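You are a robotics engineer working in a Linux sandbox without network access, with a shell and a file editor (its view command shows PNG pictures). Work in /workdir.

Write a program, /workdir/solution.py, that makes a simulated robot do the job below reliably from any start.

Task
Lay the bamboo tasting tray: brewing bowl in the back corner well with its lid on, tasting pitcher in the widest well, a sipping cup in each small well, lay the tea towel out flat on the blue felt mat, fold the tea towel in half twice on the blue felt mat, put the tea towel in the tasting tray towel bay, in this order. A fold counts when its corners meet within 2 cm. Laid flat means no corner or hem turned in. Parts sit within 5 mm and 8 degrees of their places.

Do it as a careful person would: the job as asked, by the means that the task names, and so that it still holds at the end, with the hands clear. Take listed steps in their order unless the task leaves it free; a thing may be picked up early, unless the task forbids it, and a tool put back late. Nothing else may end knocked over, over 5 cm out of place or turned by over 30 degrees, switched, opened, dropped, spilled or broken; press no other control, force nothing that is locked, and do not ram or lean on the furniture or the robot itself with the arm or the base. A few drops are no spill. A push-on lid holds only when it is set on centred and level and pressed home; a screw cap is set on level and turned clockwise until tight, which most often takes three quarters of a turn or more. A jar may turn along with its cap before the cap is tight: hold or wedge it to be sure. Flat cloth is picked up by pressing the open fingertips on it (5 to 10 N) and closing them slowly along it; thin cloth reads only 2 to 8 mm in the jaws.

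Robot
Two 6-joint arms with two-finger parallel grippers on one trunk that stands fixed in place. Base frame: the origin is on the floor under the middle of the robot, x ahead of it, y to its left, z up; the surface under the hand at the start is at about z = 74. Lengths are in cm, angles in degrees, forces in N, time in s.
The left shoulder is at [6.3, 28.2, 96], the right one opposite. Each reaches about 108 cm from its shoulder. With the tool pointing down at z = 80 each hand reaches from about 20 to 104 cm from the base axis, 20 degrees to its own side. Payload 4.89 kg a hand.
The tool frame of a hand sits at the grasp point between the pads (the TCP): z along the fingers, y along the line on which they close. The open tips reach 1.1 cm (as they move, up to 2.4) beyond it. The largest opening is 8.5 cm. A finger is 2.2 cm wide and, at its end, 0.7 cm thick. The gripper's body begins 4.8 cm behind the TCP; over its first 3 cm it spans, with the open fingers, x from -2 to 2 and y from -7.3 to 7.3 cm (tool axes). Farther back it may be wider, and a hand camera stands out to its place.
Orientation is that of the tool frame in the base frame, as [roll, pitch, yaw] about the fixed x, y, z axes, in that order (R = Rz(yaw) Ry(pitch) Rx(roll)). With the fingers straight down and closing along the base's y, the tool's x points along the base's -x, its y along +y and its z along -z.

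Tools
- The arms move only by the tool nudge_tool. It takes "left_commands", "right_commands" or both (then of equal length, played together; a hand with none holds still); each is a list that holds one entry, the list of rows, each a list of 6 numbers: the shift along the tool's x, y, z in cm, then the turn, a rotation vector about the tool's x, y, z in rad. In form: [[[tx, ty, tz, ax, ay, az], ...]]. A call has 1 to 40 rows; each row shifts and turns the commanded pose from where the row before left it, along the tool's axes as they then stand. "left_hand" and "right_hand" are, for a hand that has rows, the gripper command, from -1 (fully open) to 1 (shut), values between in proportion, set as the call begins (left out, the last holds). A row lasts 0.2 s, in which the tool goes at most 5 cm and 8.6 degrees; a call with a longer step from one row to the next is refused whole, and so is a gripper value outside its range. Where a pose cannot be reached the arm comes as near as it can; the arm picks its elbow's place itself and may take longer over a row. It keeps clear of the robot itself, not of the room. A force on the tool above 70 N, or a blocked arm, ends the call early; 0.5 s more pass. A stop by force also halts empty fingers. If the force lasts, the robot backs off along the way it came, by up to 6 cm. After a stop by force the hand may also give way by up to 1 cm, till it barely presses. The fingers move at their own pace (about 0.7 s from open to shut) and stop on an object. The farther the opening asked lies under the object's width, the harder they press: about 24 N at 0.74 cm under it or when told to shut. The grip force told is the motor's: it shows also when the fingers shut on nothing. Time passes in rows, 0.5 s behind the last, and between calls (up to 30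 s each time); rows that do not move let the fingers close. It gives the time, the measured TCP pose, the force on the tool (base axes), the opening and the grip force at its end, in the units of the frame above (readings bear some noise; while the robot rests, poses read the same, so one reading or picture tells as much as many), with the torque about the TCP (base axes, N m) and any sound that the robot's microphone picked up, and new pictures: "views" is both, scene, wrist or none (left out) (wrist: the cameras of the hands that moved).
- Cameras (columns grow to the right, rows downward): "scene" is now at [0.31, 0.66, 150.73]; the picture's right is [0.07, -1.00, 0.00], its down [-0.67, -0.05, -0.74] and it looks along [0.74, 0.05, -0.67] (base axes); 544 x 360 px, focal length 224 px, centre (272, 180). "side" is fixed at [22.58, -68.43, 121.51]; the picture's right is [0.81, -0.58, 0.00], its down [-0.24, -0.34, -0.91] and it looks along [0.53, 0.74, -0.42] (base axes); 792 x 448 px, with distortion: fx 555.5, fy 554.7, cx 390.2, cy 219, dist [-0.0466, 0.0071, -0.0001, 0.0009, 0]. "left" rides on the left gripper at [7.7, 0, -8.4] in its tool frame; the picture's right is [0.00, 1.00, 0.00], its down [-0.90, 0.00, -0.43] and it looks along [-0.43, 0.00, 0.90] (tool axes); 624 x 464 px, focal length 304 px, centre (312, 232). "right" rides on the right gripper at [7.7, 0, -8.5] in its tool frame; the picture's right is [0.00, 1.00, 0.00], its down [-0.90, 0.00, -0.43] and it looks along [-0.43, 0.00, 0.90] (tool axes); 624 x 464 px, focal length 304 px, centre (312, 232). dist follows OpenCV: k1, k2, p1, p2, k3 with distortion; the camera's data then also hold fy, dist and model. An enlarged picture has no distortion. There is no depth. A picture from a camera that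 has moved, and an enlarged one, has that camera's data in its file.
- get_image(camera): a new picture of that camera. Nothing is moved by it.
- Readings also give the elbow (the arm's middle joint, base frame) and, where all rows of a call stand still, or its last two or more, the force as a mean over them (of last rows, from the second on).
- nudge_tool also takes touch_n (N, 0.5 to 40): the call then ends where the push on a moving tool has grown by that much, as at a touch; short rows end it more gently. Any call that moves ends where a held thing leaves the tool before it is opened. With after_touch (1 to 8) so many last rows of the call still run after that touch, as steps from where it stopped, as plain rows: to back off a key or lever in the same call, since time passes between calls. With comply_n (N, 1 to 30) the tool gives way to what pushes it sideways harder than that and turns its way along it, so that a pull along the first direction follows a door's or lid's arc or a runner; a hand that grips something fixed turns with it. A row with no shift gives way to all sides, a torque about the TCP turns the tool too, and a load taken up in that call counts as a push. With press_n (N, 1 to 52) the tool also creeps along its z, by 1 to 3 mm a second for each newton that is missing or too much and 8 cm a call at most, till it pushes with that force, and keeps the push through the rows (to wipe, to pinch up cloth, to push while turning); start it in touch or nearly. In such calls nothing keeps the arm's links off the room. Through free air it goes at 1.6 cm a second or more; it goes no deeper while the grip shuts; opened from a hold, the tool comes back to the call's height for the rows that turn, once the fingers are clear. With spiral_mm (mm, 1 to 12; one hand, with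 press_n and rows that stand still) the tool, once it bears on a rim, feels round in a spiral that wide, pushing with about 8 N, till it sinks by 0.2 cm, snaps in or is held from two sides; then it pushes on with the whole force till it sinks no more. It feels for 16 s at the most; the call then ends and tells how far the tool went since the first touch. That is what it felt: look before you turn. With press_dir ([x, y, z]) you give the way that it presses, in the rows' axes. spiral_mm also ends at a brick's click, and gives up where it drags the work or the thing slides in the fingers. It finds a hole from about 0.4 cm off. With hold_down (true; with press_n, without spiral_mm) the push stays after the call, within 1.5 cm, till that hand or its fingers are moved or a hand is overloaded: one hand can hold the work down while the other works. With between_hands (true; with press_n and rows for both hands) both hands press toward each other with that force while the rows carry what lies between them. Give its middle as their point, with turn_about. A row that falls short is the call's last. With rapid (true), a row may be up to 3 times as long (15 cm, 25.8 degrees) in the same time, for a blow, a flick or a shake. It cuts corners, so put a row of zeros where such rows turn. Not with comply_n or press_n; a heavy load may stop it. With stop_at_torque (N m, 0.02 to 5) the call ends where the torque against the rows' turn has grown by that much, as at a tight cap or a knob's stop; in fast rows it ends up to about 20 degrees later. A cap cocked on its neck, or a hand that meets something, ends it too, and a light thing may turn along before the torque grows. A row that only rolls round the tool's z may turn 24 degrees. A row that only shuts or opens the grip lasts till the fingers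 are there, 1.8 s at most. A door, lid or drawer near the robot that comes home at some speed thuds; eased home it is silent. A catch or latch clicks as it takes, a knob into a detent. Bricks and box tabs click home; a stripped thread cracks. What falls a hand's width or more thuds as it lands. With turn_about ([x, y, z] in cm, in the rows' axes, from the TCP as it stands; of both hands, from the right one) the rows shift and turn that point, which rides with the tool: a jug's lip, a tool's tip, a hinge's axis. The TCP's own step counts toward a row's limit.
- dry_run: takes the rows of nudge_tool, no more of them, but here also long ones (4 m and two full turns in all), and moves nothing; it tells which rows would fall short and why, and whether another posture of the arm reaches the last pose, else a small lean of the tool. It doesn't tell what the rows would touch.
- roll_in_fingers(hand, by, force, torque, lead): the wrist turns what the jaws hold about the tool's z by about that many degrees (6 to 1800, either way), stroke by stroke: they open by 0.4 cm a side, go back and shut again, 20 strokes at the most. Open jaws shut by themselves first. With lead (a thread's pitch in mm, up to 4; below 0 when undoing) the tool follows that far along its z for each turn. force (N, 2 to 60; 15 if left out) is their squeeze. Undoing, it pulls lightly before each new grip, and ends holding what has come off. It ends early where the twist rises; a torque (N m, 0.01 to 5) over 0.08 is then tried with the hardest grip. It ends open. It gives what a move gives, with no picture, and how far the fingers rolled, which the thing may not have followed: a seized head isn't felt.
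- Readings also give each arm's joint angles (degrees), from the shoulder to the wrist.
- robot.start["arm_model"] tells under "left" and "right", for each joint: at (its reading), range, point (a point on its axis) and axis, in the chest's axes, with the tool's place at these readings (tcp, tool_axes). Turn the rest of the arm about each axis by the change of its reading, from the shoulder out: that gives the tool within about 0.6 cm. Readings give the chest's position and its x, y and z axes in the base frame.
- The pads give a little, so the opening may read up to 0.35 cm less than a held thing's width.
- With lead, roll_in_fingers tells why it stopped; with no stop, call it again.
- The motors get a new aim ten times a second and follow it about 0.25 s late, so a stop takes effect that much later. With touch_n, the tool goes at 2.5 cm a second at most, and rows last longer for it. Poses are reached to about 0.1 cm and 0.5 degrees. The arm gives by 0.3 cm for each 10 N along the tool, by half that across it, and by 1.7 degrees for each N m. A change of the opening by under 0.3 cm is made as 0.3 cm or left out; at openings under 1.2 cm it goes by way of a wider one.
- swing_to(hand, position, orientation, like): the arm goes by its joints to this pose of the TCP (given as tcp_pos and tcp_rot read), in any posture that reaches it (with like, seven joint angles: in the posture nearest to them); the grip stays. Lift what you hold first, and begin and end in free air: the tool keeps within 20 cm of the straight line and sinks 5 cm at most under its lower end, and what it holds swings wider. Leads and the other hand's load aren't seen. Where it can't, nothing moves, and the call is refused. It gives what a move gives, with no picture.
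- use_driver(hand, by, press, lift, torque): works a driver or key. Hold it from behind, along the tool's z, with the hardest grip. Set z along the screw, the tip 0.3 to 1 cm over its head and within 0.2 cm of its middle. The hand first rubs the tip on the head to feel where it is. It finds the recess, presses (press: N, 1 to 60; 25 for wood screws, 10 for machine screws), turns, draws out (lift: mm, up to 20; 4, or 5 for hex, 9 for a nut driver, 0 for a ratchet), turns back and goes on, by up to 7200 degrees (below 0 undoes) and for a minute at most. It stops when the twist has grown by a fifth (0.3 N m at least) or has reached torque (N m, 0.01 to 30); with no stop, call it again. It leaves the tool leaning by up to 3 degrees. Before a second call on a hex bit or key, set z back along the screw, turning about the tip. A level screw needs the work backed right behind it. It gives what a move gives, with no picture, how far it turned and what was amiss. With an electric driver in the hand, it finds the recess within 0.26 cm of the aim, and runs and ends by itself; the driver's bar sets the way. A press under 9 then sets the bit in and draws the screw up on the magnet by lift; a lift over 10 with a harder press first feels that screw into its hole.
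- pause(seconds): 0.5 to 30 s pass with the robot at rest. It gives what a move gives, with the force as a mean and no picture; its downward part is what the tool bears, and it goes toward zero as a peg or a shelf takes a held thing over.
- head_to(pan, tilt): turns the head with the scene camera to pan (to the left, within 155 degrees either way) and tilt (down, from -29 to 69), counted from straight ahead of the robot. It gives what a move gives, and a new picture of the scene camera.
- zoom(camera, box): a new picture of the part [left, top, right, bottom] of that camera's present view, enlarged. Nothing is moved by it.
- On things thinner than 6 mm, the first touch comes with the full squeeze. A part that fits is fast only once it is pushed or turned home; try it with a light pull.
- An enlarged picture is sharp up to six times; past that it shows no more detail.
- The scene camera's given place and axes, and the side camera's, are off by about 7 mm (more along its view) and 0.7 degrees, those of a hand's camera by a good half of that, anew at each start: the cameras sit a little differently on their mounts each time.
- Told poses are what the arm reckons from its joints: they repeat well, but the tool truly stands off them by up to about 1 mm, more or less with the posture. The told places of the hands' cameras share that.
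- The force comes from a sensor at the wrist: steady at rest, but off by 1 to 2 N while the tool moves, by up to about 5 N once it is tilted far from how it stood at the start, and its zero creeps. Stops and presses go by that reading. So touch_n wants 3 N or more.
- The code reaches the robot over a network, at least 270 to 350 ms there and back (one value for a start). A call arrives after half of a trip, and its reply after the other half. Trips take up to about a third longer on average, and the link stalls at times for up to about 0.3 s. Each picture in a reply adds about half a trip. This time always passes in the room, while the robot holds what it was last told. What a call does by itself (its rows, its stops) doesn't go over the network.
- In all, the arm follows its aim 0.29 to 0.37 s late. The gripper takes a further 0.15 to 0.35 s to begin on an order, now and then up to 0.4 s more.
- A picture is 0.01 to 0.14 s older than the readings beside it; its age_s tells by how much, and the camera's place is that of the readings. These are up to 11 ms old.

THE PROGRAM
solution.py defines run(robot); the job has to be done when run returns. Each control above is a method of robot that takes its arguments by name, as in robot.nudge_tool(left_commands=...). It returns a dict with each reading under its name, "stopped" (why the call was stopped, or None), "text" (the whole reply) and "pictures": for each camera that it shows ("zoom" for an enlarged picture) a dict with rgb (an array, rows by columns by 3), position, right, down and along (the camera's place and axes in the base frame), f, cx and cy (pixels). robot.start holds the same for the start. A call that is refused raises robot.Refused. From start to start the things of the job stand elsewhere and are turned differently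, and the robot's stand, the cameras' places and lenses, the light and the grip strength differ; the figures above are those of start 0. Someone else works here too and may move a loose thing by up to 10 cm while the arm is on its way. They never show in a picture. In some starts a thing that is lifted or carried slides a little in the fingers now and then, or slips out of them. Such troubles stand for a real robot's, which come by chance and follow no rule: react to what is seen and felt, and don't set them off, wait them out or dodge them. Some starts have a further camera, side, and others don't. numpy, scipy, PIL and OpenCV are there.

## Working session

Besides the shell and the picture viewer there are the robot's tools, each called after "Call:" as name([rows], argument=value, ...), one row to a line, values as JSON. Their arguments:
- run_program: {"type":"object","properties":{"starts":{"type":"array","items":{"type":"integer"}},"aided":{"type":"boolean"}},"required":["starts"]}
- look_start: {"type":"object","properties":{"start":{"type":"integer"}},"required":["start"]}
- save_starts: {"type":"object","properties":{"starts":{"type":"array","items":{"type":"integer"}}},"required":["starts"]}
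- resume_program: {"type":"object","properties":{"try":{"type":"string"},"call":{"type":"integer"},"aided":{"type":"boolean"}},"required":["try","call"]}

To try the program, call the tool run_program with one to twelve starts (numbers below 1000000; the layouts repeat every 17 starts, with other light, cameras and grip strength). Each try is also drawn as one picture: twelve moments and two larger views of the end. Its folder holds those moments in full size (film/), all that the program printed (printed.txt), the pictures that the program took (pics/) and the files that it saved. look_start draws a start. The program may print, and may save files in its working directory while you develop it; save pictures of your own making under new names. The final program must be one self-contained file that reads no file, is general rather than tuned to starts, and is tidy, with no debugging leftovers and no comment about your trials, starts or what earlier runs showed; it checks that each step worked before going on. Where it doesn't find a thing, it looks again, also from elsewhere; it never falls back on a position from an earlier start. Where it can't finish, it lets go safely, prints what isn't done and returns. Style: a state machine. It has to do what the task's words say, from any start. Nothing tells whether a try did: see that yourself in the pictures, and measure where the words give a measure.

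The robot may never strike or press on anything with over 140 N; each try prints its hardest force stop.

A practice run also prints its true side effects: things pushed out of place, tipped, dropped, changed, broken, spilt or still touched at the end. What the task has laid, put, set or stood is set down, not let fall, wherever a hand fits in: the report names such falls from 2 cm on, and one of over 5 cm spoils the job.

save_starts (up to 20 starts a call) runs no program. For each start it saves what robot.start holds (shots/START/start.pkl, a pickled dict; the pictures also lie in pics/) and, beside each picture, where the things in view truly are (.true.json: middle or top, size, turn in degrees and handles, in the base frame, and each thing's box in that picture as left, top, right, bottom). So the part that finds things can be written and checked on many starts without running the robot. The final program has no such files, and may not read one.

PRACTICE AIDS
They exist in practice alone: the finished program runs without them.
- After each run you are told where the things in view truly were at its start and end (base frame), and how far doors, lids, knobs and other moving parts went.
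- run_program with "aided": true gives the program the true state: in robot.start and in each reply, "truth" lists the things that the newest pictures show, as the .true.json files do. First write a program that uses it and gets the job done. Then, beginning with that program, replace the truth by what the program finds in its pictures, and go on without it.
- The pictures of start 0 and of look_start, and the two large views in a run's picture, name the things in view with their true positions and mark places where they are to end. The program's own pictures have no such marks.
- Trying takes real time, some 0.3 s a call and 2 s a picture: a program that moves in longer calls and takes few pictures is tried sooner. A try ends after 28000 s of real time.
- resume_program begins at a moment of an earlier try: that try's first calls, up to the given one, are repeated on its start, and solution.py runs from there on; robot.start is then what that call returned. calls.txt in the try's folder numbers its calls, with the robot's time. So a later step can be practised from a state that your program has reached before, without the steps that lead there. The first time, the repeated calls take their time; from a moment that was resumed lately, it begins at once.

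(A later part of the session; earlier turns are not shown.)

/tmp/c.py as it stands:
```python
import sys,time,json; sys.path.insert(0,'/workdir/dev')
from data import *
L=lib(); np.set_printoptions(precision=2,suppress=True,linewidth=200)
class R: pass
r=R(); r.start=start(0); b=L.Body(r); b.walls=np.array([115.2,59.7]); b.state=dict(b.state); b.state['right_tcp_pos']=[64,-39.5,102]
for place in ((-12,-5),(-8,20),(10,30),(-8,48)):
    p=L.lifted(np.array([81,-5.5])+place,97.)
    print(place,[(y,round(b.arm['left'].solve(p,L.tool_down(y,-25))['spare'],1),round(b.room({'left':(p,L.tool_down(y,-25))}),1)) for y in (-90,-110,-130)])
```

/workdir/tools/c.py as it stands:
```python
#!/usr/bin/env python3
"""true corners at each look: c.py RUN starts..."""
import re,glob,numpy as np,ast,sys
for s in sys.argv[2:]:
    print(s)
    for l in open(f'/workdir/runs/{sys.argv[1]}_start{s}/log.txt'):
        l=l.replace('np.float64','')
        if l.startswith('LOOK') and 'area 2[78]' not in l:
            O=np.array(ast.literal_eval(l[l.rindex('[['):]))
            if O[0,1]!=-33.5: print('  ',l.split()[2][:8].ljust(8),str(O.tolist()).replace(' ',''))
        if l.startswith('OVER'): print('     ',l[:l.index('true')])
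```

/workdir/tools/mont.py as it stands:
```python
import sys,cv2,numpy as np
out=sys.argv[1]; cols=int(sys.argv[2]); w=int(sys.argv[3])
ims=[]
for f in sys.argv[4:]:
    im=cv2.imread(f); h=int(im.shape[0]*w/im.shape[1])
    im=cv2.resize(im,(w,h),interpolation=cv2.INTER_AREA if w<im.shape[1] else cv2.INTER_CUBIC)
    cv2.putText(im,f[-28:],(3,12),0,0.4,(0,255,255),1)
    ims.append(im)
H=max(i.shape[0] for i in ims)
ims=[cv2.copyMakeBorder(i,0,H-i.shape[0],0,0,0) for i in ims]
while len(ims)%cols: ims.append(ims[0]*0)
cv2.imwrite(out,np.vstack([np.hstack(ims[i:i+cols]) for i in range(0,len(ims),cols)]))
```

Call:
run_program(starts=[0,1,2,3,4,5,6,7,8,9,10,11], aided=true)

```text
start 0: the program ran to its end; ended at 542 s after 310 calls; force stops 0; side effects: none; picture: runs/039_start0/film.png
truly, at the start (base frame, cm): bamboo tasting tray middle [73.7, 30.3, 75.1], turned -91.0 degrees; brewing bowl middle [91.9, 48.8, 76.4], turned -7.0 degrees; tasting pitcher middle [90.9, 25.2, 76.4], turned -3.0 degrees; sipping cup middle [91.5, 16.2, 75.4], turned 2.0 degrees; sipping cup middle [104.1, 18.1, 75.4], turned -13.0 degrees; brewing bowl lid middle [96.8, 34.3, 75.3], turned 4.0 degrees; tea towel middle [77.4, -31.9, 75.4], its own corners [[80.0, -33.5, 74.1], [85.5, -37.3, 74.1], [72.6, -39.1, 74.1], [66.9, -22.2, 74.7]], 37% lying open; blue felt mat top [81.0, -5.5, 74.4], turned -90.0 degrees; tasting tray towel bay top [73.6, 23.5, 74.6], turned -91.0 degrees; bamboo size sign middle [74.0, -56.0, 80.9], turned -85.0 degrees
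truly, at the end (base frame, cm): bamboo tasting tray middle [73.7, 30.3, 75.1], turned -91.0 degrees; brewing bowl middle [91.9, 48.8, 76.4], turned -7.0 degrees; tasting pitcher middle [90.9, 25.2, 76.4], turned -3.0 degrees; sipping cup middle [91.5, 16.2, 75.4], turned 2.0 degrees; sipping cup middle [104.1, 18.1, 75.4], turned -13.0 degrees; brewing bowl lid middle [96.8, 34.3, 75.3], turned 4.0 degrees; tea towel middle [74.0, 23.0, 75.1], its own corners [[66.2, 17.1, 75.0], [66.9, 17.1, 74.9], [66.6, 17.0, 74.7], [68.2, 17.6, 75.8]], 25% lying open; blue felt mat top [81.0, -5.5, 74.4], turned -90.0 degrees; tasting tray towel bay top [73.6, 23.5, 74.6], turned -91.0 degrees

start 1: the program ran to its end; ended at 568 s after 292 calls; force stops 0; side effects: none; picture: runs/039_start1/film.png
truly, at the start (base frame, cm): bamboo tasting tray middle [72.2, 36.6, 75.1], turned -86.0 degrees; brewing bowl middle [93.8, 48.5, 76.4], turned 17.0 degrees; tasting pitcher middle [94.2, 27.5, 76.4], turned -7.0 degrees; sipping cup middle [89.0, 16.7, 75.4], turned 9.0 degrees; sipping cup middle [104.8, 15.4, 75.4], turned -21.0 degrees; brewing bowl lid middle [96.0, 35.7, 75.3], turned 3.0 degrees; tea towel middle [77.4, -31.9, 75.4], its own corners [[80.0, -33.5, 74.1], [85.5, -37.3, 74.1], [72.6, -39.1, 74.1], [66.9, -22.2, 74.7]], 37% lying open; blue felt mat top [81.0, -5.5, 74.4], turned -90.0 degrees; tasting tray towel bay top [72.7, 29.8, 74.6], turned -86.0 degrees; bamboo size sign middle [74.0, -56.0, 80.9], turned -85.0 degrees; folded green t-shirt middle [74.3, -55.7, 77.1], turned -89.0 degrees; folded green t-shirt middle [75.4, -56.4, 75.0], turned -91.0 degrees
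truly, at the end (base frame, cm): bamboo tasting tray middle [72.2, 36.6, 75.1], turned -86.0 degrees; brewing bowl middle [93.8, 48.5, 76.4], turned 17.0 degrees; tasting pitcher middle [94.2, 27.5, 76.4], turned -7.0 degrees; sipping cup middle [89.0, 16.7, 75.4], turned 9.0 degrees; sipping cup middle [104.8, 15.4, 75.4], turned -21.0 degrees; brewing bowl lid middle [96.0, 35.7, 75.3], turned 3.0 degrees; tea towel middle [72.7, 29.6, 75.1], its own corners [[65.9, 22.9, 75.3], [66.2, 22.8, 75.1], [66.2, 22.9, 74.7], [68.0, 23.8, 75.8]], 25% lying open; blue felt mat top [81.0, -5.5, 74.4], turned -90.0 degrees; tasting tray towel bay top [72.7, 29.8, 74.6], turned -86.0 degrees

start 2: the program ran to its end; ended at 438 s after 186 calls; force stops 0; side effects: none; picture: runs/039_start2/film.png
truly, at the start (base frame, cm): bamboo tasting tray middle [74.0, 32.7, 75.1], turned -86.0 degrees; brewing bowl middle [93.2, 45.3, 76.4], turned 11.0 degrees; tasting pitcher middle [94.6, 27.7, 76.4], turned -10.0 degrees; sipping cup middle [90.8, 19.5, 75.4], turned -14.0 degrees; sipping cup middle [101.0, 17.4, 75.4], turned 21.0 degrees; brewing bowl lid middle [96.8, 35.9, 75.3], turned 2.0 degrees; tea towel middle [77.4, -31.9, 75.4], its own corners [[80.0, -33.5, 74.1], [85.5, -37.3, 74.1], [72.6, -39.1, 74.1], [66.9, -22.2, 74.7]], 37% lying open; blue felt mat top [81.0, -5.5, 74.4], turned -90.0 degrees; tasting tray towel bay top [74.4, 25.9, 74.6], turned -86.0 degrees
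truly, at the end (base frame, cm): bamboo tasting tray middle [74.0, 32.7, 75.1], turned -86.0 degrees; brewing bowl middle [93.2, 45.3, 76.4], turned 11.0 degrees; tasting pitcher middle [94.6, 27.7, 76.4], turned -10.0 degrees; sipping cup middle [90.8, 19.5, 75.4], turned -14.0 degrees; sipping cup middle [101.0, 17.4, 75.4], turned 21.0 degrees; brewing bowl lid middle [96.8, 35.9, 75.3], turned 2.0 degrees; tea towel middle [80.1, -1.6, 75.2], its own corners [[84.7, -5.5, 74.6], [95.9, -10.9, 74.5], [82.1, -10.6, 75.9], [63.9, 8.8, 74.8]], 47% lying open; blue felt mat top [81.0, -5.5, 74.4], turned -90.0 degrees; tasting tray towel bay top [74.4, 25.9, 74.6], turned -86.0 degrees

start 3: the program ran to its end; ended at 578 s after 299 calls; force stops 0; side effects: none; picture: runs/039_start3/film.png
truly, at the start (base frame, cm): bamboo tasting tray middle [72.8, 36.4, 75.1], turned -96.0 degrees; brewing bowl middle [94.2, 49.5, 76.4], turned -22.0 degrees; tasting pitcher middle [92.6, 27.2, 76.4], turned -4.0 degrees; sipping cup middle [91.0, 15.9, 75.4], turned 3.0 degrees; sipping cup middle [103.6, 7.7, 75.4], turned -34.0 degrees; brewing bowl lid middle [95.3, 38.0, 75.3], turned -14.0 degrees; tea towel middle [77.4, -31.9, 75.4], its own corners [[80.0, -33.5, 74.1], [85.5, -37.3, 74.1], [72.6, -39.1, 74.1], [66.9, -22.2, 74.7]], 37% lying open; blue felt mat top [81.0, -5.5, 74.4], turned -90.0 degrees; tasting tray towel bay top [72.1, 29.6, 74.6], turned -96.0 degrees; bamboo size sign middle [74.0, -56.0, 80.9], turned -85.0 degrees; folded green t-shirt middle [74.3, -55.7, 77.1], turned -89.0 degrees; folded green t-shirt middle [75.4, -56.4, 75.0], turned -91.0 degrees
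truly, at the end (base frame, cm): bamboo tasting tray middle [72.8, 36.4, 75.1], turned -96.0 degrees; brewing bowl middle [94.2, 49.5, 76.4], turned -22.0 degrees; tasting pitcher middle [92.6, 27.2, 76.4], turned -4.0 degrees; sipping cup middle [91.0, 15.9, 75.4], turned 3.0 degrees; sipping cup middle [103.6, 7.7, 75.4], turned -34.0 degrees; brewing bowl lid middle [95.3, 38.0, 75.3], turned -14.0 degrees; tea towel middle [74.1, 30.9, 75.6], its own corners [[66.3, 24.0, 76.6], [66.2, 24.0, 76.4], [66.9, 24.7, 74.7], [79.7, 37.4, 74.7]], 26% lying open; blue felt mat top [81.0, -5.5, 74.4], turned -90.0 degrees; tasting tray towel bay top [72.1, 29.6, 74.6], turned -96.0 degrees

start 4: the program ran to its end; ended at 232 s after 112 calls; force stops 0; side effects: none; picture: runs/039_start4/film.png
truly, at the start (base frame, cm): bamboo tasting tray middle [71.6, 35.5, 75.1], turned -88.0 degrees; brewing bowl middle [101.4, 36.8, 76.4], turned -3.0 degrees; tasting pitcher middle [87.8, 26.3, 76.4], turned 12.0 degrees; sipping cup middle [91.0, 16.3, 75.4], turned 5.0 degrees; sipping cup middle [96.4, 24.9, 75.4], turned -22.0 degrees; brewing bowl lid middle [91.4, 40.0, 75.3], turned 3.0 degrees; tea towel middle [77.4, -31.9, 75.4], its own corners [[80.0, -33.5, 74.1], [85.5, -37.3, 74.1], [72.6, -39.1, 74.1], [66.9, -22.2, 74.7]], 37% lying open; blue felt mat top [81.0, -5.5, 74.4], turned -90.0 degrees; tasting tray towel bay top [71.8, 28.7, 74.6], turned -88.0 degrees; bamboo size sign middle [74.0, -56.0, 80.9], turned -85.0 degrees; folded green t-shirt middle [74.3, -55.7, 77.1], turned -89.0 degrees; folded green t-shirt middle [75.4, -56.4, 75.0], turned -91.0 degrees
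truly, at the end (base frame, cm): bamboo tasting tray middle [71.6, 35.5, 75.1], turned -88.0 degrees; brewing bowl middle [101.4, 36.8, 76.4], turned -3.0 degrees; tasting pitcher middle [87.8, 26.3, 76.4], turned 12.0 degrees; sipping cup middle [91.0, 16.3, 75.4], turned 5.0 degrees; sipping cup middle [96.4, 24.9, 75.4], turned -22.0 degrees; brewing bowl lid middle [91.4, 40.0, 75.3], turned 3.0 degrees; tea towel middle [78.1, -7.0, 74.9], its own corners [[93.7, 5.5, 74.5], [91.6, -17.2, 74.5], [64.8, -15.7, 74.5], [64.7, 6.0, 75.6]], 85% lying open; blue felt mat top [81.0, -5.5, 74.4], turned -90.0 degrees; tasting tray towel bay top [71.8, 28.7, 74.6], turned -88.0 degrees

start 5: the program ran to its end; ended at 521 s after 231 calls; force stops 0; side effects: none; picture: runs/039_start5/film.png
truly, at the start (base frame, cm): bamboo tasting tray middle [73.3, 36.4, 75.1], turned -94.0 degrees; brewing bowl middle [97.3, 47.7, 76.4], turned 16.0 degrees; tasting pitcher middle [94.0, 28.0, 76.4], turned 0.0 degrees; sipping cup middle [91.6, 17.1, 75.4], turned 4.0 degrees; sipping cup middle [100.4, 19.0, 75.4], turned 5.0 degrees; brewing bowl lid middle [97.5, 35.9, 75.3], turned 3.0 degrees; tea towel middle [77.4, -31.9, 75.4], its own corners [[80.0, -33.5, 74.1], [85.5, -37.3, 74.1], [72.6, -39.1, 74.1], [66.9, -22.2, 74.7]], 37% lying open; blue felt mat top [81.0, -5.5, 74.4], turned -90.0 degrees; tasting tray towel bay top [72.8, 29.6, 74.6], turned -94.0 degrees
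truly, at the end (base frame, cm): bamboo tasting tray middle [73.3, 36.4, 75.1], turned -94.0 degrees; brewing bowl middle [97.3, 47.7, 76.4], turned 16.0 degrees; tasting pitcher middle [94.0, 28.0, 76.4], turned 0.0 degrees; sipping cup middle [91.6, 17.1, 75.4], turned 4.0 degrees; sipping cup middle [100.4, 19.0, 75.4], turned 5.0 degrees; brewing bowl lid middle [97.5, 35.9, 75.3], turned 3.0 degrees; tea towel middle [81.0, -5.3, 75.3], its own corners [[83.9, -20.6, 74.5], [81.0, 1.8, 74.5], [78.4, 5.7, 74.5], [86.5, -19.2, 74.6]], 31% lying open; blue felt mat top [81.0, -5.5, 74.4], turned -90.0 degrees; tasting tray towel bay top [72.8, 29.6, 74.6], turned -94.0 degrees

start 6: the program ran to its end; ended at 572 s after 321 calls; force stops 0; side effects: none; picture: runs/039_start6/film.png
truly, at the start (base frame, cm): bamboo tasting tray middle [72.8, 34.3, 75.1], turned -91.0 degrees; brewing bowl middle [97.0, 44.5, 76.4], turned -24.0 degrees; tasting pitcher middle [93.6, 26.7, 76.4], turned 4.0 degrees; sipping cup middle [89.1, 18.6, 75.4], turned -23.0 degrees; sipping cup middle [103.5, 18.4, 75.4], turned -5.0 degrees; brewing bowl lid middle [95.8, 35.2, 75.3], turned 4.0 degrees; tea towel middle [77.4, -31.9, 75.4], its own corners [[80.0, -33.5, 74.1], [85.5, -37.3, 74.1], [72.6, -39.1, 74.1], [66.9, -22.2, 74.7]], 37% lying open; blue felt mat top [81.0, -5.5, 74.4], turned -90.0 degrees; tasting tray towel bay top [72.6, 27.5, 74.6], turned -91.0 degrees; bamboo size sign middle [74.0, -56.0, 80.9], turned -85.0 degrees; folded green t-shirt middle [74.3, -55.7, 77.1], turned -89.0 degrees
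truly, at the end (base frame, cm): bamboo tasting tray middle [72.8, 34.3, 75.1], turned -91.0 degrees; brewing bowl middle [97.0, 44.5, 76.4], turned -24.0 degrees; tasting pitcher middle [93.6, 26.7, 76.4], turned 4.0 degrees; sipping cup middle [89.1, 18.6, 75.4], turned -23.0 degrees; sipping cup middle [103.5, 18.4, 75.4], turned -5.0 degrees; brewing bowl lid middle [95.8, 35.2, 75.3], turned 4.0 degrees; tea towel middle [73.1, 27.5, 75.1], its own corners [[65.7, 21.3, 75.0], [66.3, 21.2, 74.8], [66.1, 21.4, 74.7], [68.1, 22.3, 75.2]], 25% lying open; blue felt mat top [81.0, -5.5, 74.4], turned -90.0 degrees; tasting tray towel bay top [72.6, 27.5, 74.6], turned -91.0 degrees

start 7: the program ran to its end; ended at 572 s after 320 calls; force stops 0; side effects: none; picture: runs/039_start7/film.png
truly, at the start (base frame, cm): bamboo tasting tray middle [74.0, 35.4, 75.1], turned -88.0 degrees; brewing bowl middle [92.3, 44.0, 76.4], turned 4.0 degrees; tasting pitcher middle [91.5, 27.5, 76.4], turned -6.0 degrees; sipping cup middle [90.3, 15.4, 75.4], turned -2.0 degrees; sipping cup middle [104.9, 16.1, 75.4], turned 22.0 degrees; brewing bowl lid middle [94.0, 35.7, 75.3], turned -6.0 degrees; tea towel middle [77.4, -31.9, 75.4], its own corners [[80.0, -33.5, 74.1], [85.5, -37.3, 74.1], [72.6, -39.1, 74.1], [66.9, -22.2, 74.7]], 37% lying open; blue felt mat top [81.0, -5.5, 74.4], turned -90.0 degrees; tasting tray towel bay top [74.2, 28.6, 74.6], turned -88.0 degrees
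truly, at the end (base frame, cm): bamboo tasting tray middle [74.0, 35.4, 75.1], turned -88.0 degrees; brewing bowl middle [92.3, 44.0, 76.4], turned 4.0 degrees; tasting pitcher middle [91.5, 27.5, 76.4], turned -6.0 degrees; sipping cup middle [90.3, 15.4, 75.4], turned -2.0 degrees; sipping cup middle [104.9, 16.1, 75.4], turned 22.0 degrees; brewing bowl lid middle [94.0, 35.7, 75.3], turned -6.0 degrees; tea towel middle [75.2, 28.9, 75.3], its own corners [[67.7, 22.5, 74.8], [68.3, 22.3, 74.7], [67.3, 24.1, 74.7], [80.2, 32.9, 76.7]], 25% lying open; blue felt mat top [81.0, -5.5, 74.4], turned -90.0 degrees; tasting tray towel bay top [74.2, 28.6, 74.6], turned -88.0 degrees

start 8: the program ran to its end; ended at 557 s after 320 calls; force stops 0; side effects: none; picture: runs/039_start8/film.png
truly, at the start (base frame, cm): bamboo tasting tray middle [74.0, 32.0, 75.1], turned -90.0 degrees; brewing bowl middle [96.0, 47.1, 76.4], turned -3.0 degrees; tasting pitcher middle [91.9, 27.1, 76.4], turned -2.0 degrees; sipping cup middle [91.3, 14.8, 75.4], turned -3.0 degrees; sipping cup middle [100.4, 12.9, 75.4], turned 26.0 degrees; brewing bowl lid middle [92.5, 35.7, 75.3], turned 27.0 degrees; tea towel middle [77.4, -31.9, 75.4], its own corners [[80.0, -33.5, 74.1], [85.5, -37.3, 74.1], [72.6, -39.1, 74.1], [66.9, -22.2, 74.7]], 37% lying open; blue felt mat top [81.0, -5.5, 74.4], turned -90.0 degrees; tasting tray towel bay top [74.0, 25.2, 74.6], turned -90.0 degrees; bamboo size sign middle [74.0, -56.0, 80.9], turned -85.0 degrees; folded green t-shirt middle [74.3, -55.7, 77.1], turned -89.0 degrees; folded green t-shirt middle [75.4, -56.4, 75.0], turned -91.0 degrees
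truly, at the end (base frame, cm): bamboo tasting tray middle [74.0, 32.0, 75.1], turned -90.0 degrees; brewing bowl middle [96.0, 47.1, 76.4], turned -3.0 degrees; tasting pitcher middle [91.9, 27.1, 76.4], turned -2.0 degrees; sipping cup middle [91.3, 14.8, 75.4], turned -3.0 degrees; sipping cup middle [100.4, 12.9, 75.4], turned 26.0 degrees; brewing bowl lid middle [92.5, 35.7, 75.3], turned 27.0 degrees; tea towel middle [73.9, 25.2, 75.0], its own corners [[66.9, 18.6, 75.2], [67.5, 18.5, 75.1], [67.5, 18.4, 74.7], [67.7, 18.6, 75.5]], 25% lying open; blue felt mat top [81.0, -5.5, 74.4], turned -90.0 degrees; tasting tray towel bay top [74.0, 25.2, 74.6], turned -90.0 degrees

start 9: the program ran to its end; ended at 629 s after 354 calls; force stops 0; side effects: none; picture: runs/039_start9/film.png
truly, at the start (base frame, cm): bamboo tasting tray middle [74.6, 33.8, 75.1], turned -89.0 degrees; brewing bowl middle [97.5, 47.7, 76.4], turned -1.0 degrees; tasting pitcher middle [94.3, 27.3, 76.4], turned -4.0 degrees; sipping cup middle [91.3, 14.4, 75.4], turned -11.0 degrees; sipping cup middle [101.4, 19.7, 75.4], turned -2.0 degrees; brewing bowl lid middle [91.2, 39.7, 75.3], turned 1.0 degrees; tea towel middle [77.4, -31.9, 75.4], its own corners [[80.0, -33.5, 74.1], [85.5, -37.3, 74.1], [72.6, -39.1, 74.1], [66.9, -22.2, 74.7]], 37% lying open; blue felt mat top [81.0, -5.5, 74.4], turned -90.0 degrees; tasting tray towel bay top [74.7, 27.0, 74.6], turned -89.0 degrees
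truly, at the end (base frame, cm): bamboo tasting tray middle [74.6, 33.8, 75.1], turned -89.0 degrees; brewing bowl middle [97.5, 47.7, 76.4], turned -1.0 degrees; tasting pitcher middle [94.3, 27.3, 76.4], turned -4.0 degrees; sipping cup middle [91.3, 14.4, 75.4], turned -11.0 degrees; sipping cup middle [101.4, 19.7, 75.4], turned -2.0 degrees; brewing bowl lid middle [91.2, 39.7, 75.3], turned 1.0 degrees; tea towel middle [76.7, 27.3, 75.0], its own corners [[69.3, 21.0, 74.8], [70.0, 21.2, 74.7], [70.0, 20.4, 75.2], [70.3, 22.0, 75.0]], 26% lying open; blue felt mat top [81.0, -5.5, 74.4], turned -90.0 degrees; tasting tray towel bay top [74.7, 27.0, 74.6], turned -89.0 degrees

start 10: the program ran to its end; ended at 559 s after 312 calls; force stops 0; side effects: none; picture: runs/039_start10/film.png
truly, at the start (base frame, cm): bamboo tasting tray middle [72.3, 32.0, 75.1], turned -94.0 degrees; brewing bowl middle [94.5, 45.7, 76.4], turned 5.0 degrees; tasting pitcher middle [90.5, 24.4, 76.4], turned -9.0 degrees; sipping cup middle [89.6, 16.9, 75.4], turned -2.0 degrees; sipping cup middle [99.0, 15.8, 75.4], turned 11.0 degrees; brewing bowl lid middle [96.7, 35.4, 75.3], turned -15.0 degrees; tea towel middle [77.4, -31.9, 75.4], its own corners [[80.0, -33.5, 74.1], [85.5, -37.3, 74.1], [72.6, -39.1, 74.1], [66.9, -22.2, 74.7]], 37% lying open; blue felt mat top [81.0, -5.5, 74.4], turned -90.0 degrees; tasting tray towel bay top [71.8, 25.2, 74.6], turned -94.0 degrees
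truly, at the end (base frame, cm): bamboo tasting tray middle [72.3, 32.0, 75.1], turned -94.0 degrees; brewing bowl middle [94.5, 45.7, 76.4], turned 5.0 degrees; tasting pitcher middle [90.5, 24.4, 76.4], turned -9.0 degrees; sipping cup middle [89.6, 16.9, 75.4], turned -2.0 degrees; sipping cup middle [99.0, 15.8, 75.4], turned 11.0 degrees; brewing bowl lid middle [96.7, 35.4, 75.3], turned -15.0 degrees; tea towel middle [71.6, 25.4, 75.0], its own corners [[63.8, 19.3, 74.9], [64.9, 19.1, 74.9], [64.9, 19.3, 74.7], [64.6, 19.2, 75.6]], 26% lying open; blue felt mat top [81.0, -5.5, 74.4], turned -90.0 degrees; tasting tray towel bay top [71.8, 25.2, 74.6], turned -94.0 degrees

start 11: the program ran to its end; ended at 505 s after 274 calls; force stops 0; side effects: none; picture: runs/039_start11/film.png
truly, at the start (base frame, cm): bamboo tasting tray middle [73.4, 36.6, 75.1], turned -89.0 degrees; brewing bowl middle [98.4, 43.9, 76.4], turned 2.0 degrees; tasting pitcher middle [94.1, 27.2, 76.4], turned -5.0 degrees; sipping cup middle [90.1, 15.4, 75.4], turned -16.0 degrees; sipping cup middle [102.1, 9.8, 75.4], turned -13.0 degrees; brewing bowl lid middle [90.5, 35.5, 75.3], turned 1.0 degrees; tea towel middle [77.4, -31.9, 75.4], its own corners [[80.0, -33.5, 74.1], [85.5, -37.3, 74.1], [72.6, -39.1, 74.1], [66.9, -22.2, 74.7]], 37% lying open; blue felt mat top [81.0, -5.5, 74.4], turned -90.0 degrees; tasting tray towel bay top [73.6, 29.8, 74.6], turned -89.0 degrees; bamboo size sign middle [74.0, -56.0, 80.9], turned -85.0 degrees; folded green t-shirt middle [74.3, -55.7, 77.1], turned -89.0 degrees; folded green t-shirt middle [75.4, -56.4, 75.0], turned -91.0 degrees
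truly, at the end (base frame, cm): bamboo tasting tray middle [73.4, 36.6, 75.1], turned -89.0 degrees; brewing bowl middle [98.4, 43.9, 76.4], turned 2.0 degrees; tasting pitcher middle [94.1, 27.2, 76.4], turned -5.0 degrees; sipping cup middle [90.1, 15.4, 75.4], turned -16.0 degrees; sipping cup middle [102.1, 9.8, 75.4], turned -13.0 degrees; brewing bowl lid middle [90.5, 35.5, 75.3], turned 1.0 degrees; tea towel middle [73.8, 30.2, 75.1], its own corners [[67.0, 23.0, 74.7], [68.1, 23.4, 74.9], [68.0, 23.3, 74.7], [67.2, 23.1, 75.5]], 25% lying open; blue felt mat top [81.0, -5.5, 74.4], turned -90.0 degrees; tasting tray towel bay top [73.6, 29.8, 74.6], turned -89.0 degrees
```

```bash
cd /workdir; tools/s.py 039 | cut -c1-420; python3 out/t24.py 039 | cut -c1-200; python3 out/t25.py 039 | cut -c1-200
```

```text
0: V2.0 w27.0(27.4) fold_o(791 z5.6) slide_(28.0x14.4 .98 g1.6) o3.6,3.0 fold_a(27.6x14.8 .96 g2.2) c[0.23,0.32] push_s(14.3x14.8 .98 g2.4) o3.9,3.9 stow_s(12.1x15.1 .94 g2.5) c[0.41,0.49] inspec(13.8x14.5 .98 g2.2) <inspect_tray: no free way for the arm> inspec(13.8x14.4 .98 g2.2) <inspect_tray: no free way for the arm> inspec(13.8x14.5 .98 g2.2) <inspect_tray: no free way for the arm> inspec(13.8x14.5 .98 g2.2) <in
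1: V2.3 w17.4(27.2) w16.3(27.3) w17.4(27.3) fold_o(800 z5.6) slide_(28.1x14.6 .98 g1.7) <slide_strip: the fingers did not catch the towel> slide_(28.5x14.8 .97 g1.9) o3.3,3.2 fold_a(27.5x14.6 .93 g2.1) c[0.24,0.31] push_s(13.9x14.7 .97 g2.7) o3.9,3.8 stow_s(11.5x15.0 .95 g2.8) c[0.41,0.48] inspec(13.9x14.4 .97 g2.3) <inspect_tray: the arm fell short> inspec(13.9x14.4 .97 g2.3) <inspect_tray: no free way for the arm> 
2: V2.6 w18.9(27.2) w18.6(27.3) w18.9(27.3) fold_o(805 z5.4) slide_(28.0x14.6 .98 g0.6) o3.4,3.1 fold_a(27.4x14.8 .95 g1.6) c[0.23,0.23] push_s(14.3x14.8 .98 g1.0) o3.8,4.1 stow_s(11.0x15.2 .94 g1.2) c[0.39,0.43] spread(14.0x14.5 .92 g3.3) spread(36.5x16.4 .60 g5.9) <spread_towel: no free way for the arm> spread(36.3x16.4 .60 g5.9) <Not done: lay the towel out flat on the mat; fold the towel in h>
3: V2.0 w16.3(16.5) w19.9(16.6) w19.7(16.5) spread(725 z7.3) w29.0(24.4) fold_o(803 z5.1) slide_(30.0x13.7 .98 g0.8) o3.0,3.1 fold_a(27.4x13.7 .97 g0.8) c[0.24,0.24] push_s(15.0x13.9 .99 g1.0) o3.9,4.1 stow_s(11.4x13.9 .97 g1.8) c[0.36,0.36] inspec(15.1x14.8 .92 g2.1) <inspect_tray: no free way for the arm> inspec(15.1x14.8 .92 g2.1) <inspect_tray: no free way for the arm> inspec(15.1x14.8 .92 g2.1) <inspect_tray: no
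4: V2.3 <spread_towel: the fingers did not catch the towel> spread(18.5x20.1 .75 g6.8) <spread_towel: the fingers did not catch the towel> spread(17.7x20.9 .76 g6.7) w18.7(14.8) w18.8(14.7) w18.7(14.3) spread(682 z7.4) <Not done: lay the towel out flat on the mat; fold the towel in h>
5: V2.6 w19.5(27.3) w19.4(27.4) w19.2(27.4) fold_o(798 z5.2) slide_(28.1x14.9 .97 g0.5) <slide_strip: the fingers did not catch the towel> slide_(28.6x14.9 .97 g0.8) o3.8,3.5 fold_a(27.3x14.5 .95 g2.5) c[0.24,0.24] push_s(14.2x14.8 .98 g1.7) o2.7,3.5 push_s(13.0x15.0 .97 g1.5) o4.1,4.4 stow_s(11.2x15.0 .92 g1.5) c[0.45,1.04] spread(13.7x13.8 .76 g3.1) spread(27.9x13.7 .74 g4.4) <spread_towel: the towel is not to be s
6: V2.0 w19.1(27.3) w21.4(27.5) w21.3(27.5) fold_o(812 z5.3) slide_(28.2x14.6 .98 g2.5) o3.4,3.1 fold_a(27.1x14.8 .97 g2.7) c[0.24,0.24] push_s(14.1x15.1 .97 g3.0) o3.7,3.6 stow_s(11.9x15.0 .95 g2.9) c[0.36,0.41] inspec(13.8x14.9 .96 g2.6) <inspect_tray: no free way for the arm> inspec(13.8x14.8 .98 g2.6) <inspect_tray: no free way for the arm> inspec(13.8x14.8 .97 g2.6) <inspect_tray: no free way for the arm> inspec
7: V2.3 w18.1(27.3) w18.4(27.5) fold_o(778 z6.4) slide_(28.1x14.6 .96 g3.2) o3.3,3.2 fold_a(27.5x14.8 .96 g4.4) c[0.23,0.2] push_s(14.1x14.7 .95 g2.2) o4.7,4.4 stow_s(12.1x15.1 .88 g2.1) c[0.32,0.32] inspec(14.2x14.3 .95 g2.1) <inspect_tray: no free way for the arm> inspec(14.3x14.3 .95 g2.1) <inspect_tray: no free way for the arm> inspec(14.2x14.3 .95 g2.1) <inspect_tray: no free way for the arm> inspec(14.2x14.4 .9
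8: V2.6 w16.3(27.2) w16.9(27.3) w17.1(27.3) fold_o(808 z5.2) slide_(28.1x14.6 .99 g0.6) o3.3,3.3 fold_a(27.4x14.8 .95 g1.5) c[0.25,0.29] push_s(14.4x14.8 .98 g0.9) o3.6,3.8 stow_s(12.0x14.8 .96 g1.2) c[0.4,0.43] inspec(13.9x14.7 .98 g0.9) <inspect_tray: no free way for the arm> inspec(14.0x14.6 .98 g0.9) <inspect_tray: no free way for the arm> inspec(14.0x14.7 .98 g0.9) <inspect_tray: no free way for the arm> inspec(
9: V2.0 w25.6(27.5) w25.4(27.5) w26.1(27.6) spread(770 z6.4) w28.1(24.6) fold_o(795 z5.7) slide_(30.3x13.6 .96 g2.6) o3.1,3.4 fold_a(28.8x13.8 .95 g1.7) c[0.23,0.28] push_s(15.4x14.2 .96 g1.8) o2.5,4.1 push_s(14.7x14.4 .92 g1.8) o3.6,4.0 stow_s(13.6x14.2 .90 g2.0) c[0.37,0.39] inspec(15.8x13.9 .97 g1.6) <inspect_tray: no free way for the arm> inspec(15.7x13.9 .97 g1.6) <inspect_tray: no free way for the arm> inspec(1
10: V2.3 w26.0(27.2) fold_o(801 z5.3) slide_(28.0x14.8 .98 g0.9) o3.6,3.1 fold_a(27.5x14.8 .95 g1.3) c[0.25,0.25] push_s(14.3x14.8 .98 g1.2) o4.0,4.1 stow_s(12.2x15.0 .93 g1.4) c[0.4,0.4] inspec(14.2x14.7 .97 g1.1) <inspect_tray: no free way for the arm> inspec(14.1x14.7 .98 g1.1) <inspect_tray: no free way for the arm> inspec(14.2x14.6 .97 g1.1) <inspect_tray: no free way for the arm> inspec(14.3x14.7 .97 g1.1) <ins
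11: V2.6 w10.7(27.2) w11.2(27.4) w12.1(27.4) fold_o(797 z5.5) slide_(28.0x14.8 .97 g0.7) o3.4,3.2 fold_a(27.4x14.8 .95 g1.6) c[0.23,0.27] push_s(14.3x14.8 .98 g0.8) o3.9,4.0 stow_s(10.6x14.8 .94 g1.2) c[0.39,0.43] inspec(14.2x14.7 .97 g1.2) <inspect_tray: no free way for the arm> inspec(14.2x14.7 .97 g1.2) <inspect_tray: no free way for the arm> inspec(14.2x14.7 .97 g1.2) <inspect_tray: no free way for the arm> inspe
039/11 tcp [ 67.49 -24.8   76.37] c3 [ 66.9 -22.2  74.7] -> [ 67.5 -22.7  75. ] w 0.23 g 20 | z3 0.3 03 29.4 open 0.98
039/ 9 tcp [ 67.5  -24.08  76.72] c3 [ 66.9 -22.2  74.7] -> [ 67.5 -24.3  74.8] w 0.21 g 31 | z3 1.4 03 26.0 open 0.95
039/ 0 tcp [ 67.52 -24.29  76.67] c3 [ 66.9 -22.2  74.7] -> [ 67.7 -22.7  74.6] w 0.20 g 24 | z3 0.3 03 28.0 open 0.97
039/ 7 tcp [ 67.52 -24.58  76.33] c3 [ 66.9 -22.2  74.7] -> [ 67.5 -24.2  75.3] w 0.20 g 24 | z3 2.0 03 28.8 open 0.96
039/ 2 tcp [ 67.55 -24.84  76.33] c3 [ 66.9 -22.2  74.7] -> [ 67.  -22.6  74.7] w 0.23 g 36 | z3 0.2 03 29.6 open 1.0
039/ 3 tcp [ 67.55 -24.14  76.61] c3 [ 66.9 -22.2  74.7] -> [ 67.6 -22.9  74.6] w 0.15 g 30 | z3 0.1 03 28.6 open 0.9
039/10 tcp [ 67.56 -24.64  76.43] c3 [ 66.9 -22.2  74.7] -> [ 67.7 -22.8  75.1] w 0.21 g 43 | z3 0.8 03 29.1 open 0.99
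039/ 4 tcp [ 67.61 -26.26  76.29] c3 [ 67.4 -24.   75. ] -> [ 66.9 -24.1  75.3] w 0.25 g 24 | z3 1.2 03 29.0 open 0.85
039/ 5 tcp [ 67.61 -25.05  76.41] c3 [ 66.9 -22.2  74.7] -> [ 66.9 -22.7  74.6] w 0.24 g 31 | z3 0.1 03 29.5 open 0.98
039/ 6 tcp [ 67.62 -24.13  76.76] c3 [ 66.9 -22.2  74.7] -> [ 67.8 -22.7  74.5] w 0.12 g 43 | z3 0.1 03 28.0 open 1.0
039/ 8 tcp [ 67.62 -24.95  76.41] c3 [ 66.9 -22.2  74.7] -> [ 66.7 -22.8  74.6] w 0.25 g 26 | z3 0.1 03 29.7 open 1.0
039/ 1 tcp [ 67.71 -24.51  76.76] c3 [ 66.9 -22.2  74.7] -> [ 68.2 -22.6  74.5] w 0.17 g 21 | z3 0.2 03 29.0 open 1.0
039/ 4 tcp [ 73.4  -41.33] w 0.25 span 17.0 c2 [-0.4 -1.5 -2.7] then c2 [ 1.9 -1.  -2.3] c1 [  4.9  -2.8 -26.7] | 01 22.8 23 21.7 open 0.85
039/ 5 tcp [ 72.79 -41.23] w 0.19 span 18.4 c2 [-2.2 -3.9 -2.9] then c2 [ 1.2 -4.1 -2.2] c1 [  3.6  -1.2 -30.2] | 01 27.7 23 26.2 open 0.98
039/10 tcp [ 72.63 -41.22] w 0.15 span 19.1 c2 [-2.1 -3.9 -2.8] then c2 [ 1.4 -4.1 -2.1] c1 [  4.   -1.8 -29.9] | 01 27.4 23 26.3 open 0.99
039/ 7 tcp [ 72.57 -41.18] w 0.20 span 16.7 c2 [-1.8 -4.  -2.7] then c2 [ 0.9 -3.9 -1.6] c1 [  3.8  -2.6 -30. ] | 01 27.6 23 23.5 open 0.96
039/ 2 tcp [ 72.62 -41.16] w 0.16 span 18.8 c2 [-2.4 -2.1 -4. ] then c2 [ 0.  -2.1 -3.8] c1 [  3.7  -1.1 -30.1] | 01 27.5 23 26.5 open 1.0
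039/ 8 tcp [ 72.73 -41.16] w 0.22 span 18.9 c2 [-2.3 -2.  -4.1] then c2 [ 0.1 -2.1 -3.8] c1 [  3.5  -1.  -30.1] | 01 27.5 23 26.6 open 1.0
039/ 0 tcp [ 72.67 -41.08] w 0.17 span 18.5 c2 [-3.7 -2.1 -3.1] then c2 [-1.6 -0.9 -2.7] c1 [  3.8  -1.7 -30.2] | 01 27.4 23 25.2 open 0.97
039/ 6 tcp [ 72.61 -41.08] w 0.15 span 19.3 c2 [-3.4 -2.2 -3.2] then c2 [-1.4 -1.5 -2.3] c1 [  4.3  -2.7 -29.9] | 01 27.6 23 25.4 open 1.0
039/ 3 tcp [ 72.61 -41.05] w 0.15 span 19.1 c2 [-2.7 -1.5 -3.8] then c2 [-0.1 -1.8 -3.7] c1 [  4.6  -3.1 -30. ] | 01 24.0 23 25.2 open 0.9
039/ 9 tcp [ 72.63 -41.04] w 0.16 span 19.0 c2 [-2.4 -2.  -4.1] then c2 [ 0.  -2.  -3.9] c1 [  4.8  -2.9 -30. ] | 01 27.6 23 25.4 open 0.95
039/ 1 tcp [ 72.8  -41.03] w 0.19 span 18.4 c2 [-3.2 -2.1 -3.5] then c2 [-1.4 -1.3 -2.6] c1 [  4.5  -2.6 -30. ] | 01 27.4 23 25.4 open 1.0
039/11 tcp [ 72.27 -40.89] w 0.20 span 17.5 c2 [-3.4 -1.4 -3.1] then c2 [-0.7 -0.6 -3.4] c1 [  4.3  -2.6 -30. ] | 01 27.6 23 26.0 open 0.98
```

```bash
cd /workdir && tools/c.py 039 2 5 8 11 | cut -c1-160 | uniq | head -60; grep -h "CLAMP" runs/039_start{2,5,8,11}/log.txt | sed 's/np.float64//g' | cut -c1-220; cd out; python3 ../tools/mont.py m.png 6 300 $(for s in 2 5 8 11; do ls ../runs/039_start$s/v_*fold_once.png | head -1;  ls ../runs/039_start$s/v_*push_square.png | head -1; ls ../runs/039_start$s/v_*stow_square.png | head -1; ls ../runs/039_start$s/j_*.png | head -2 | tail -1; ls ../runs/039_start$s/v_*.png | grep -A1 stow_square | sed -n 2p;  ls ../runs/039_start$s/j_*.png | head -1; done)
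```

```text
CLAMP [0.23, 0.23] [3.41 3.14] HELD [[57.8, -12.6, 78.0], [83.2, -11.6, 74.5], [83.3, -11.8, 74.7], [58.0, -12.3, 78.1]] [59.24 -0.42 77.7 ] [59.13 -9.64 77.76]
CLAMP [0.39, 0.43] [3.82 4.1 ] HELD [[55.6, -10.5, 79.0], [55.8, -9.9, 78.8], [58.2, -10.2, 78.2], [56.2, -10.4, 79.0]] [59.46  1.45 78.02] [59.54 -8.51 77.98]
CLAMP [0.24, 0.24] [3.77 3.54] HELD [[57.0, -11.9, 78.4], [82.7, -11.6, 74.5], [82.7, -11.0, 74.7], [57.1, -10.1, 78.4]] [59.48 -0.13 77.85] [59.55 -9.45 77.81]
CLAMP [0.45, 1.04] [4.07 4.39] HELD [[56.3, -9.9, 78.5], [56.6, -9.7, 78.4], [57.3, -9.0, 78.2], [56.5, -8.8, 79.2]] [59.71  1.78 78.13] [59.8  -8.09 78.07]
CLAMP [0.25, 0.29] [3.34 3.31] HELD [[57.4, -12.7, 78.2], [82.9, -12.4, 74.5], [83.2, -12.5, 74.7], [57.7, -12.4, 78.2]] [59.29 -0.74 77.72] [ 59.33 -10.17  77.7 ]
CLAMP [0.4, 0.43] [3.61 3.79] HELD [[56.6, -11.6, 78.7], [57.3, -11.7, 78.4], [57.2, -11.7, 78.3], [57.1, -11.3, 78.7]] [59.42  0.13 77.88] [59.45 -9.78 77.91]
CLAMP [0.23, 0.27] [3.41 3.17] HELD [[57.6, -12.5, 78.0], [83.2, -11.5, 74.5], [83.4, -11.6, 74.7], [57.9, -12.5, 78.0]] [59.13 -0.83 77.78] [59.12 -9.76 77.67]
CLAMP [0.39, 0.43] [3.91 3.96] HELD [[56.7, -11.9, 78.6], [58.0, -11.5, 78.2], [58.0, -11.7, 78.2], [56.8, -11.9, 78.7]] [59.3   0.19 77.92] [59.28 -9.91 77.95]bash: tools/c.py: Permission denied
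```

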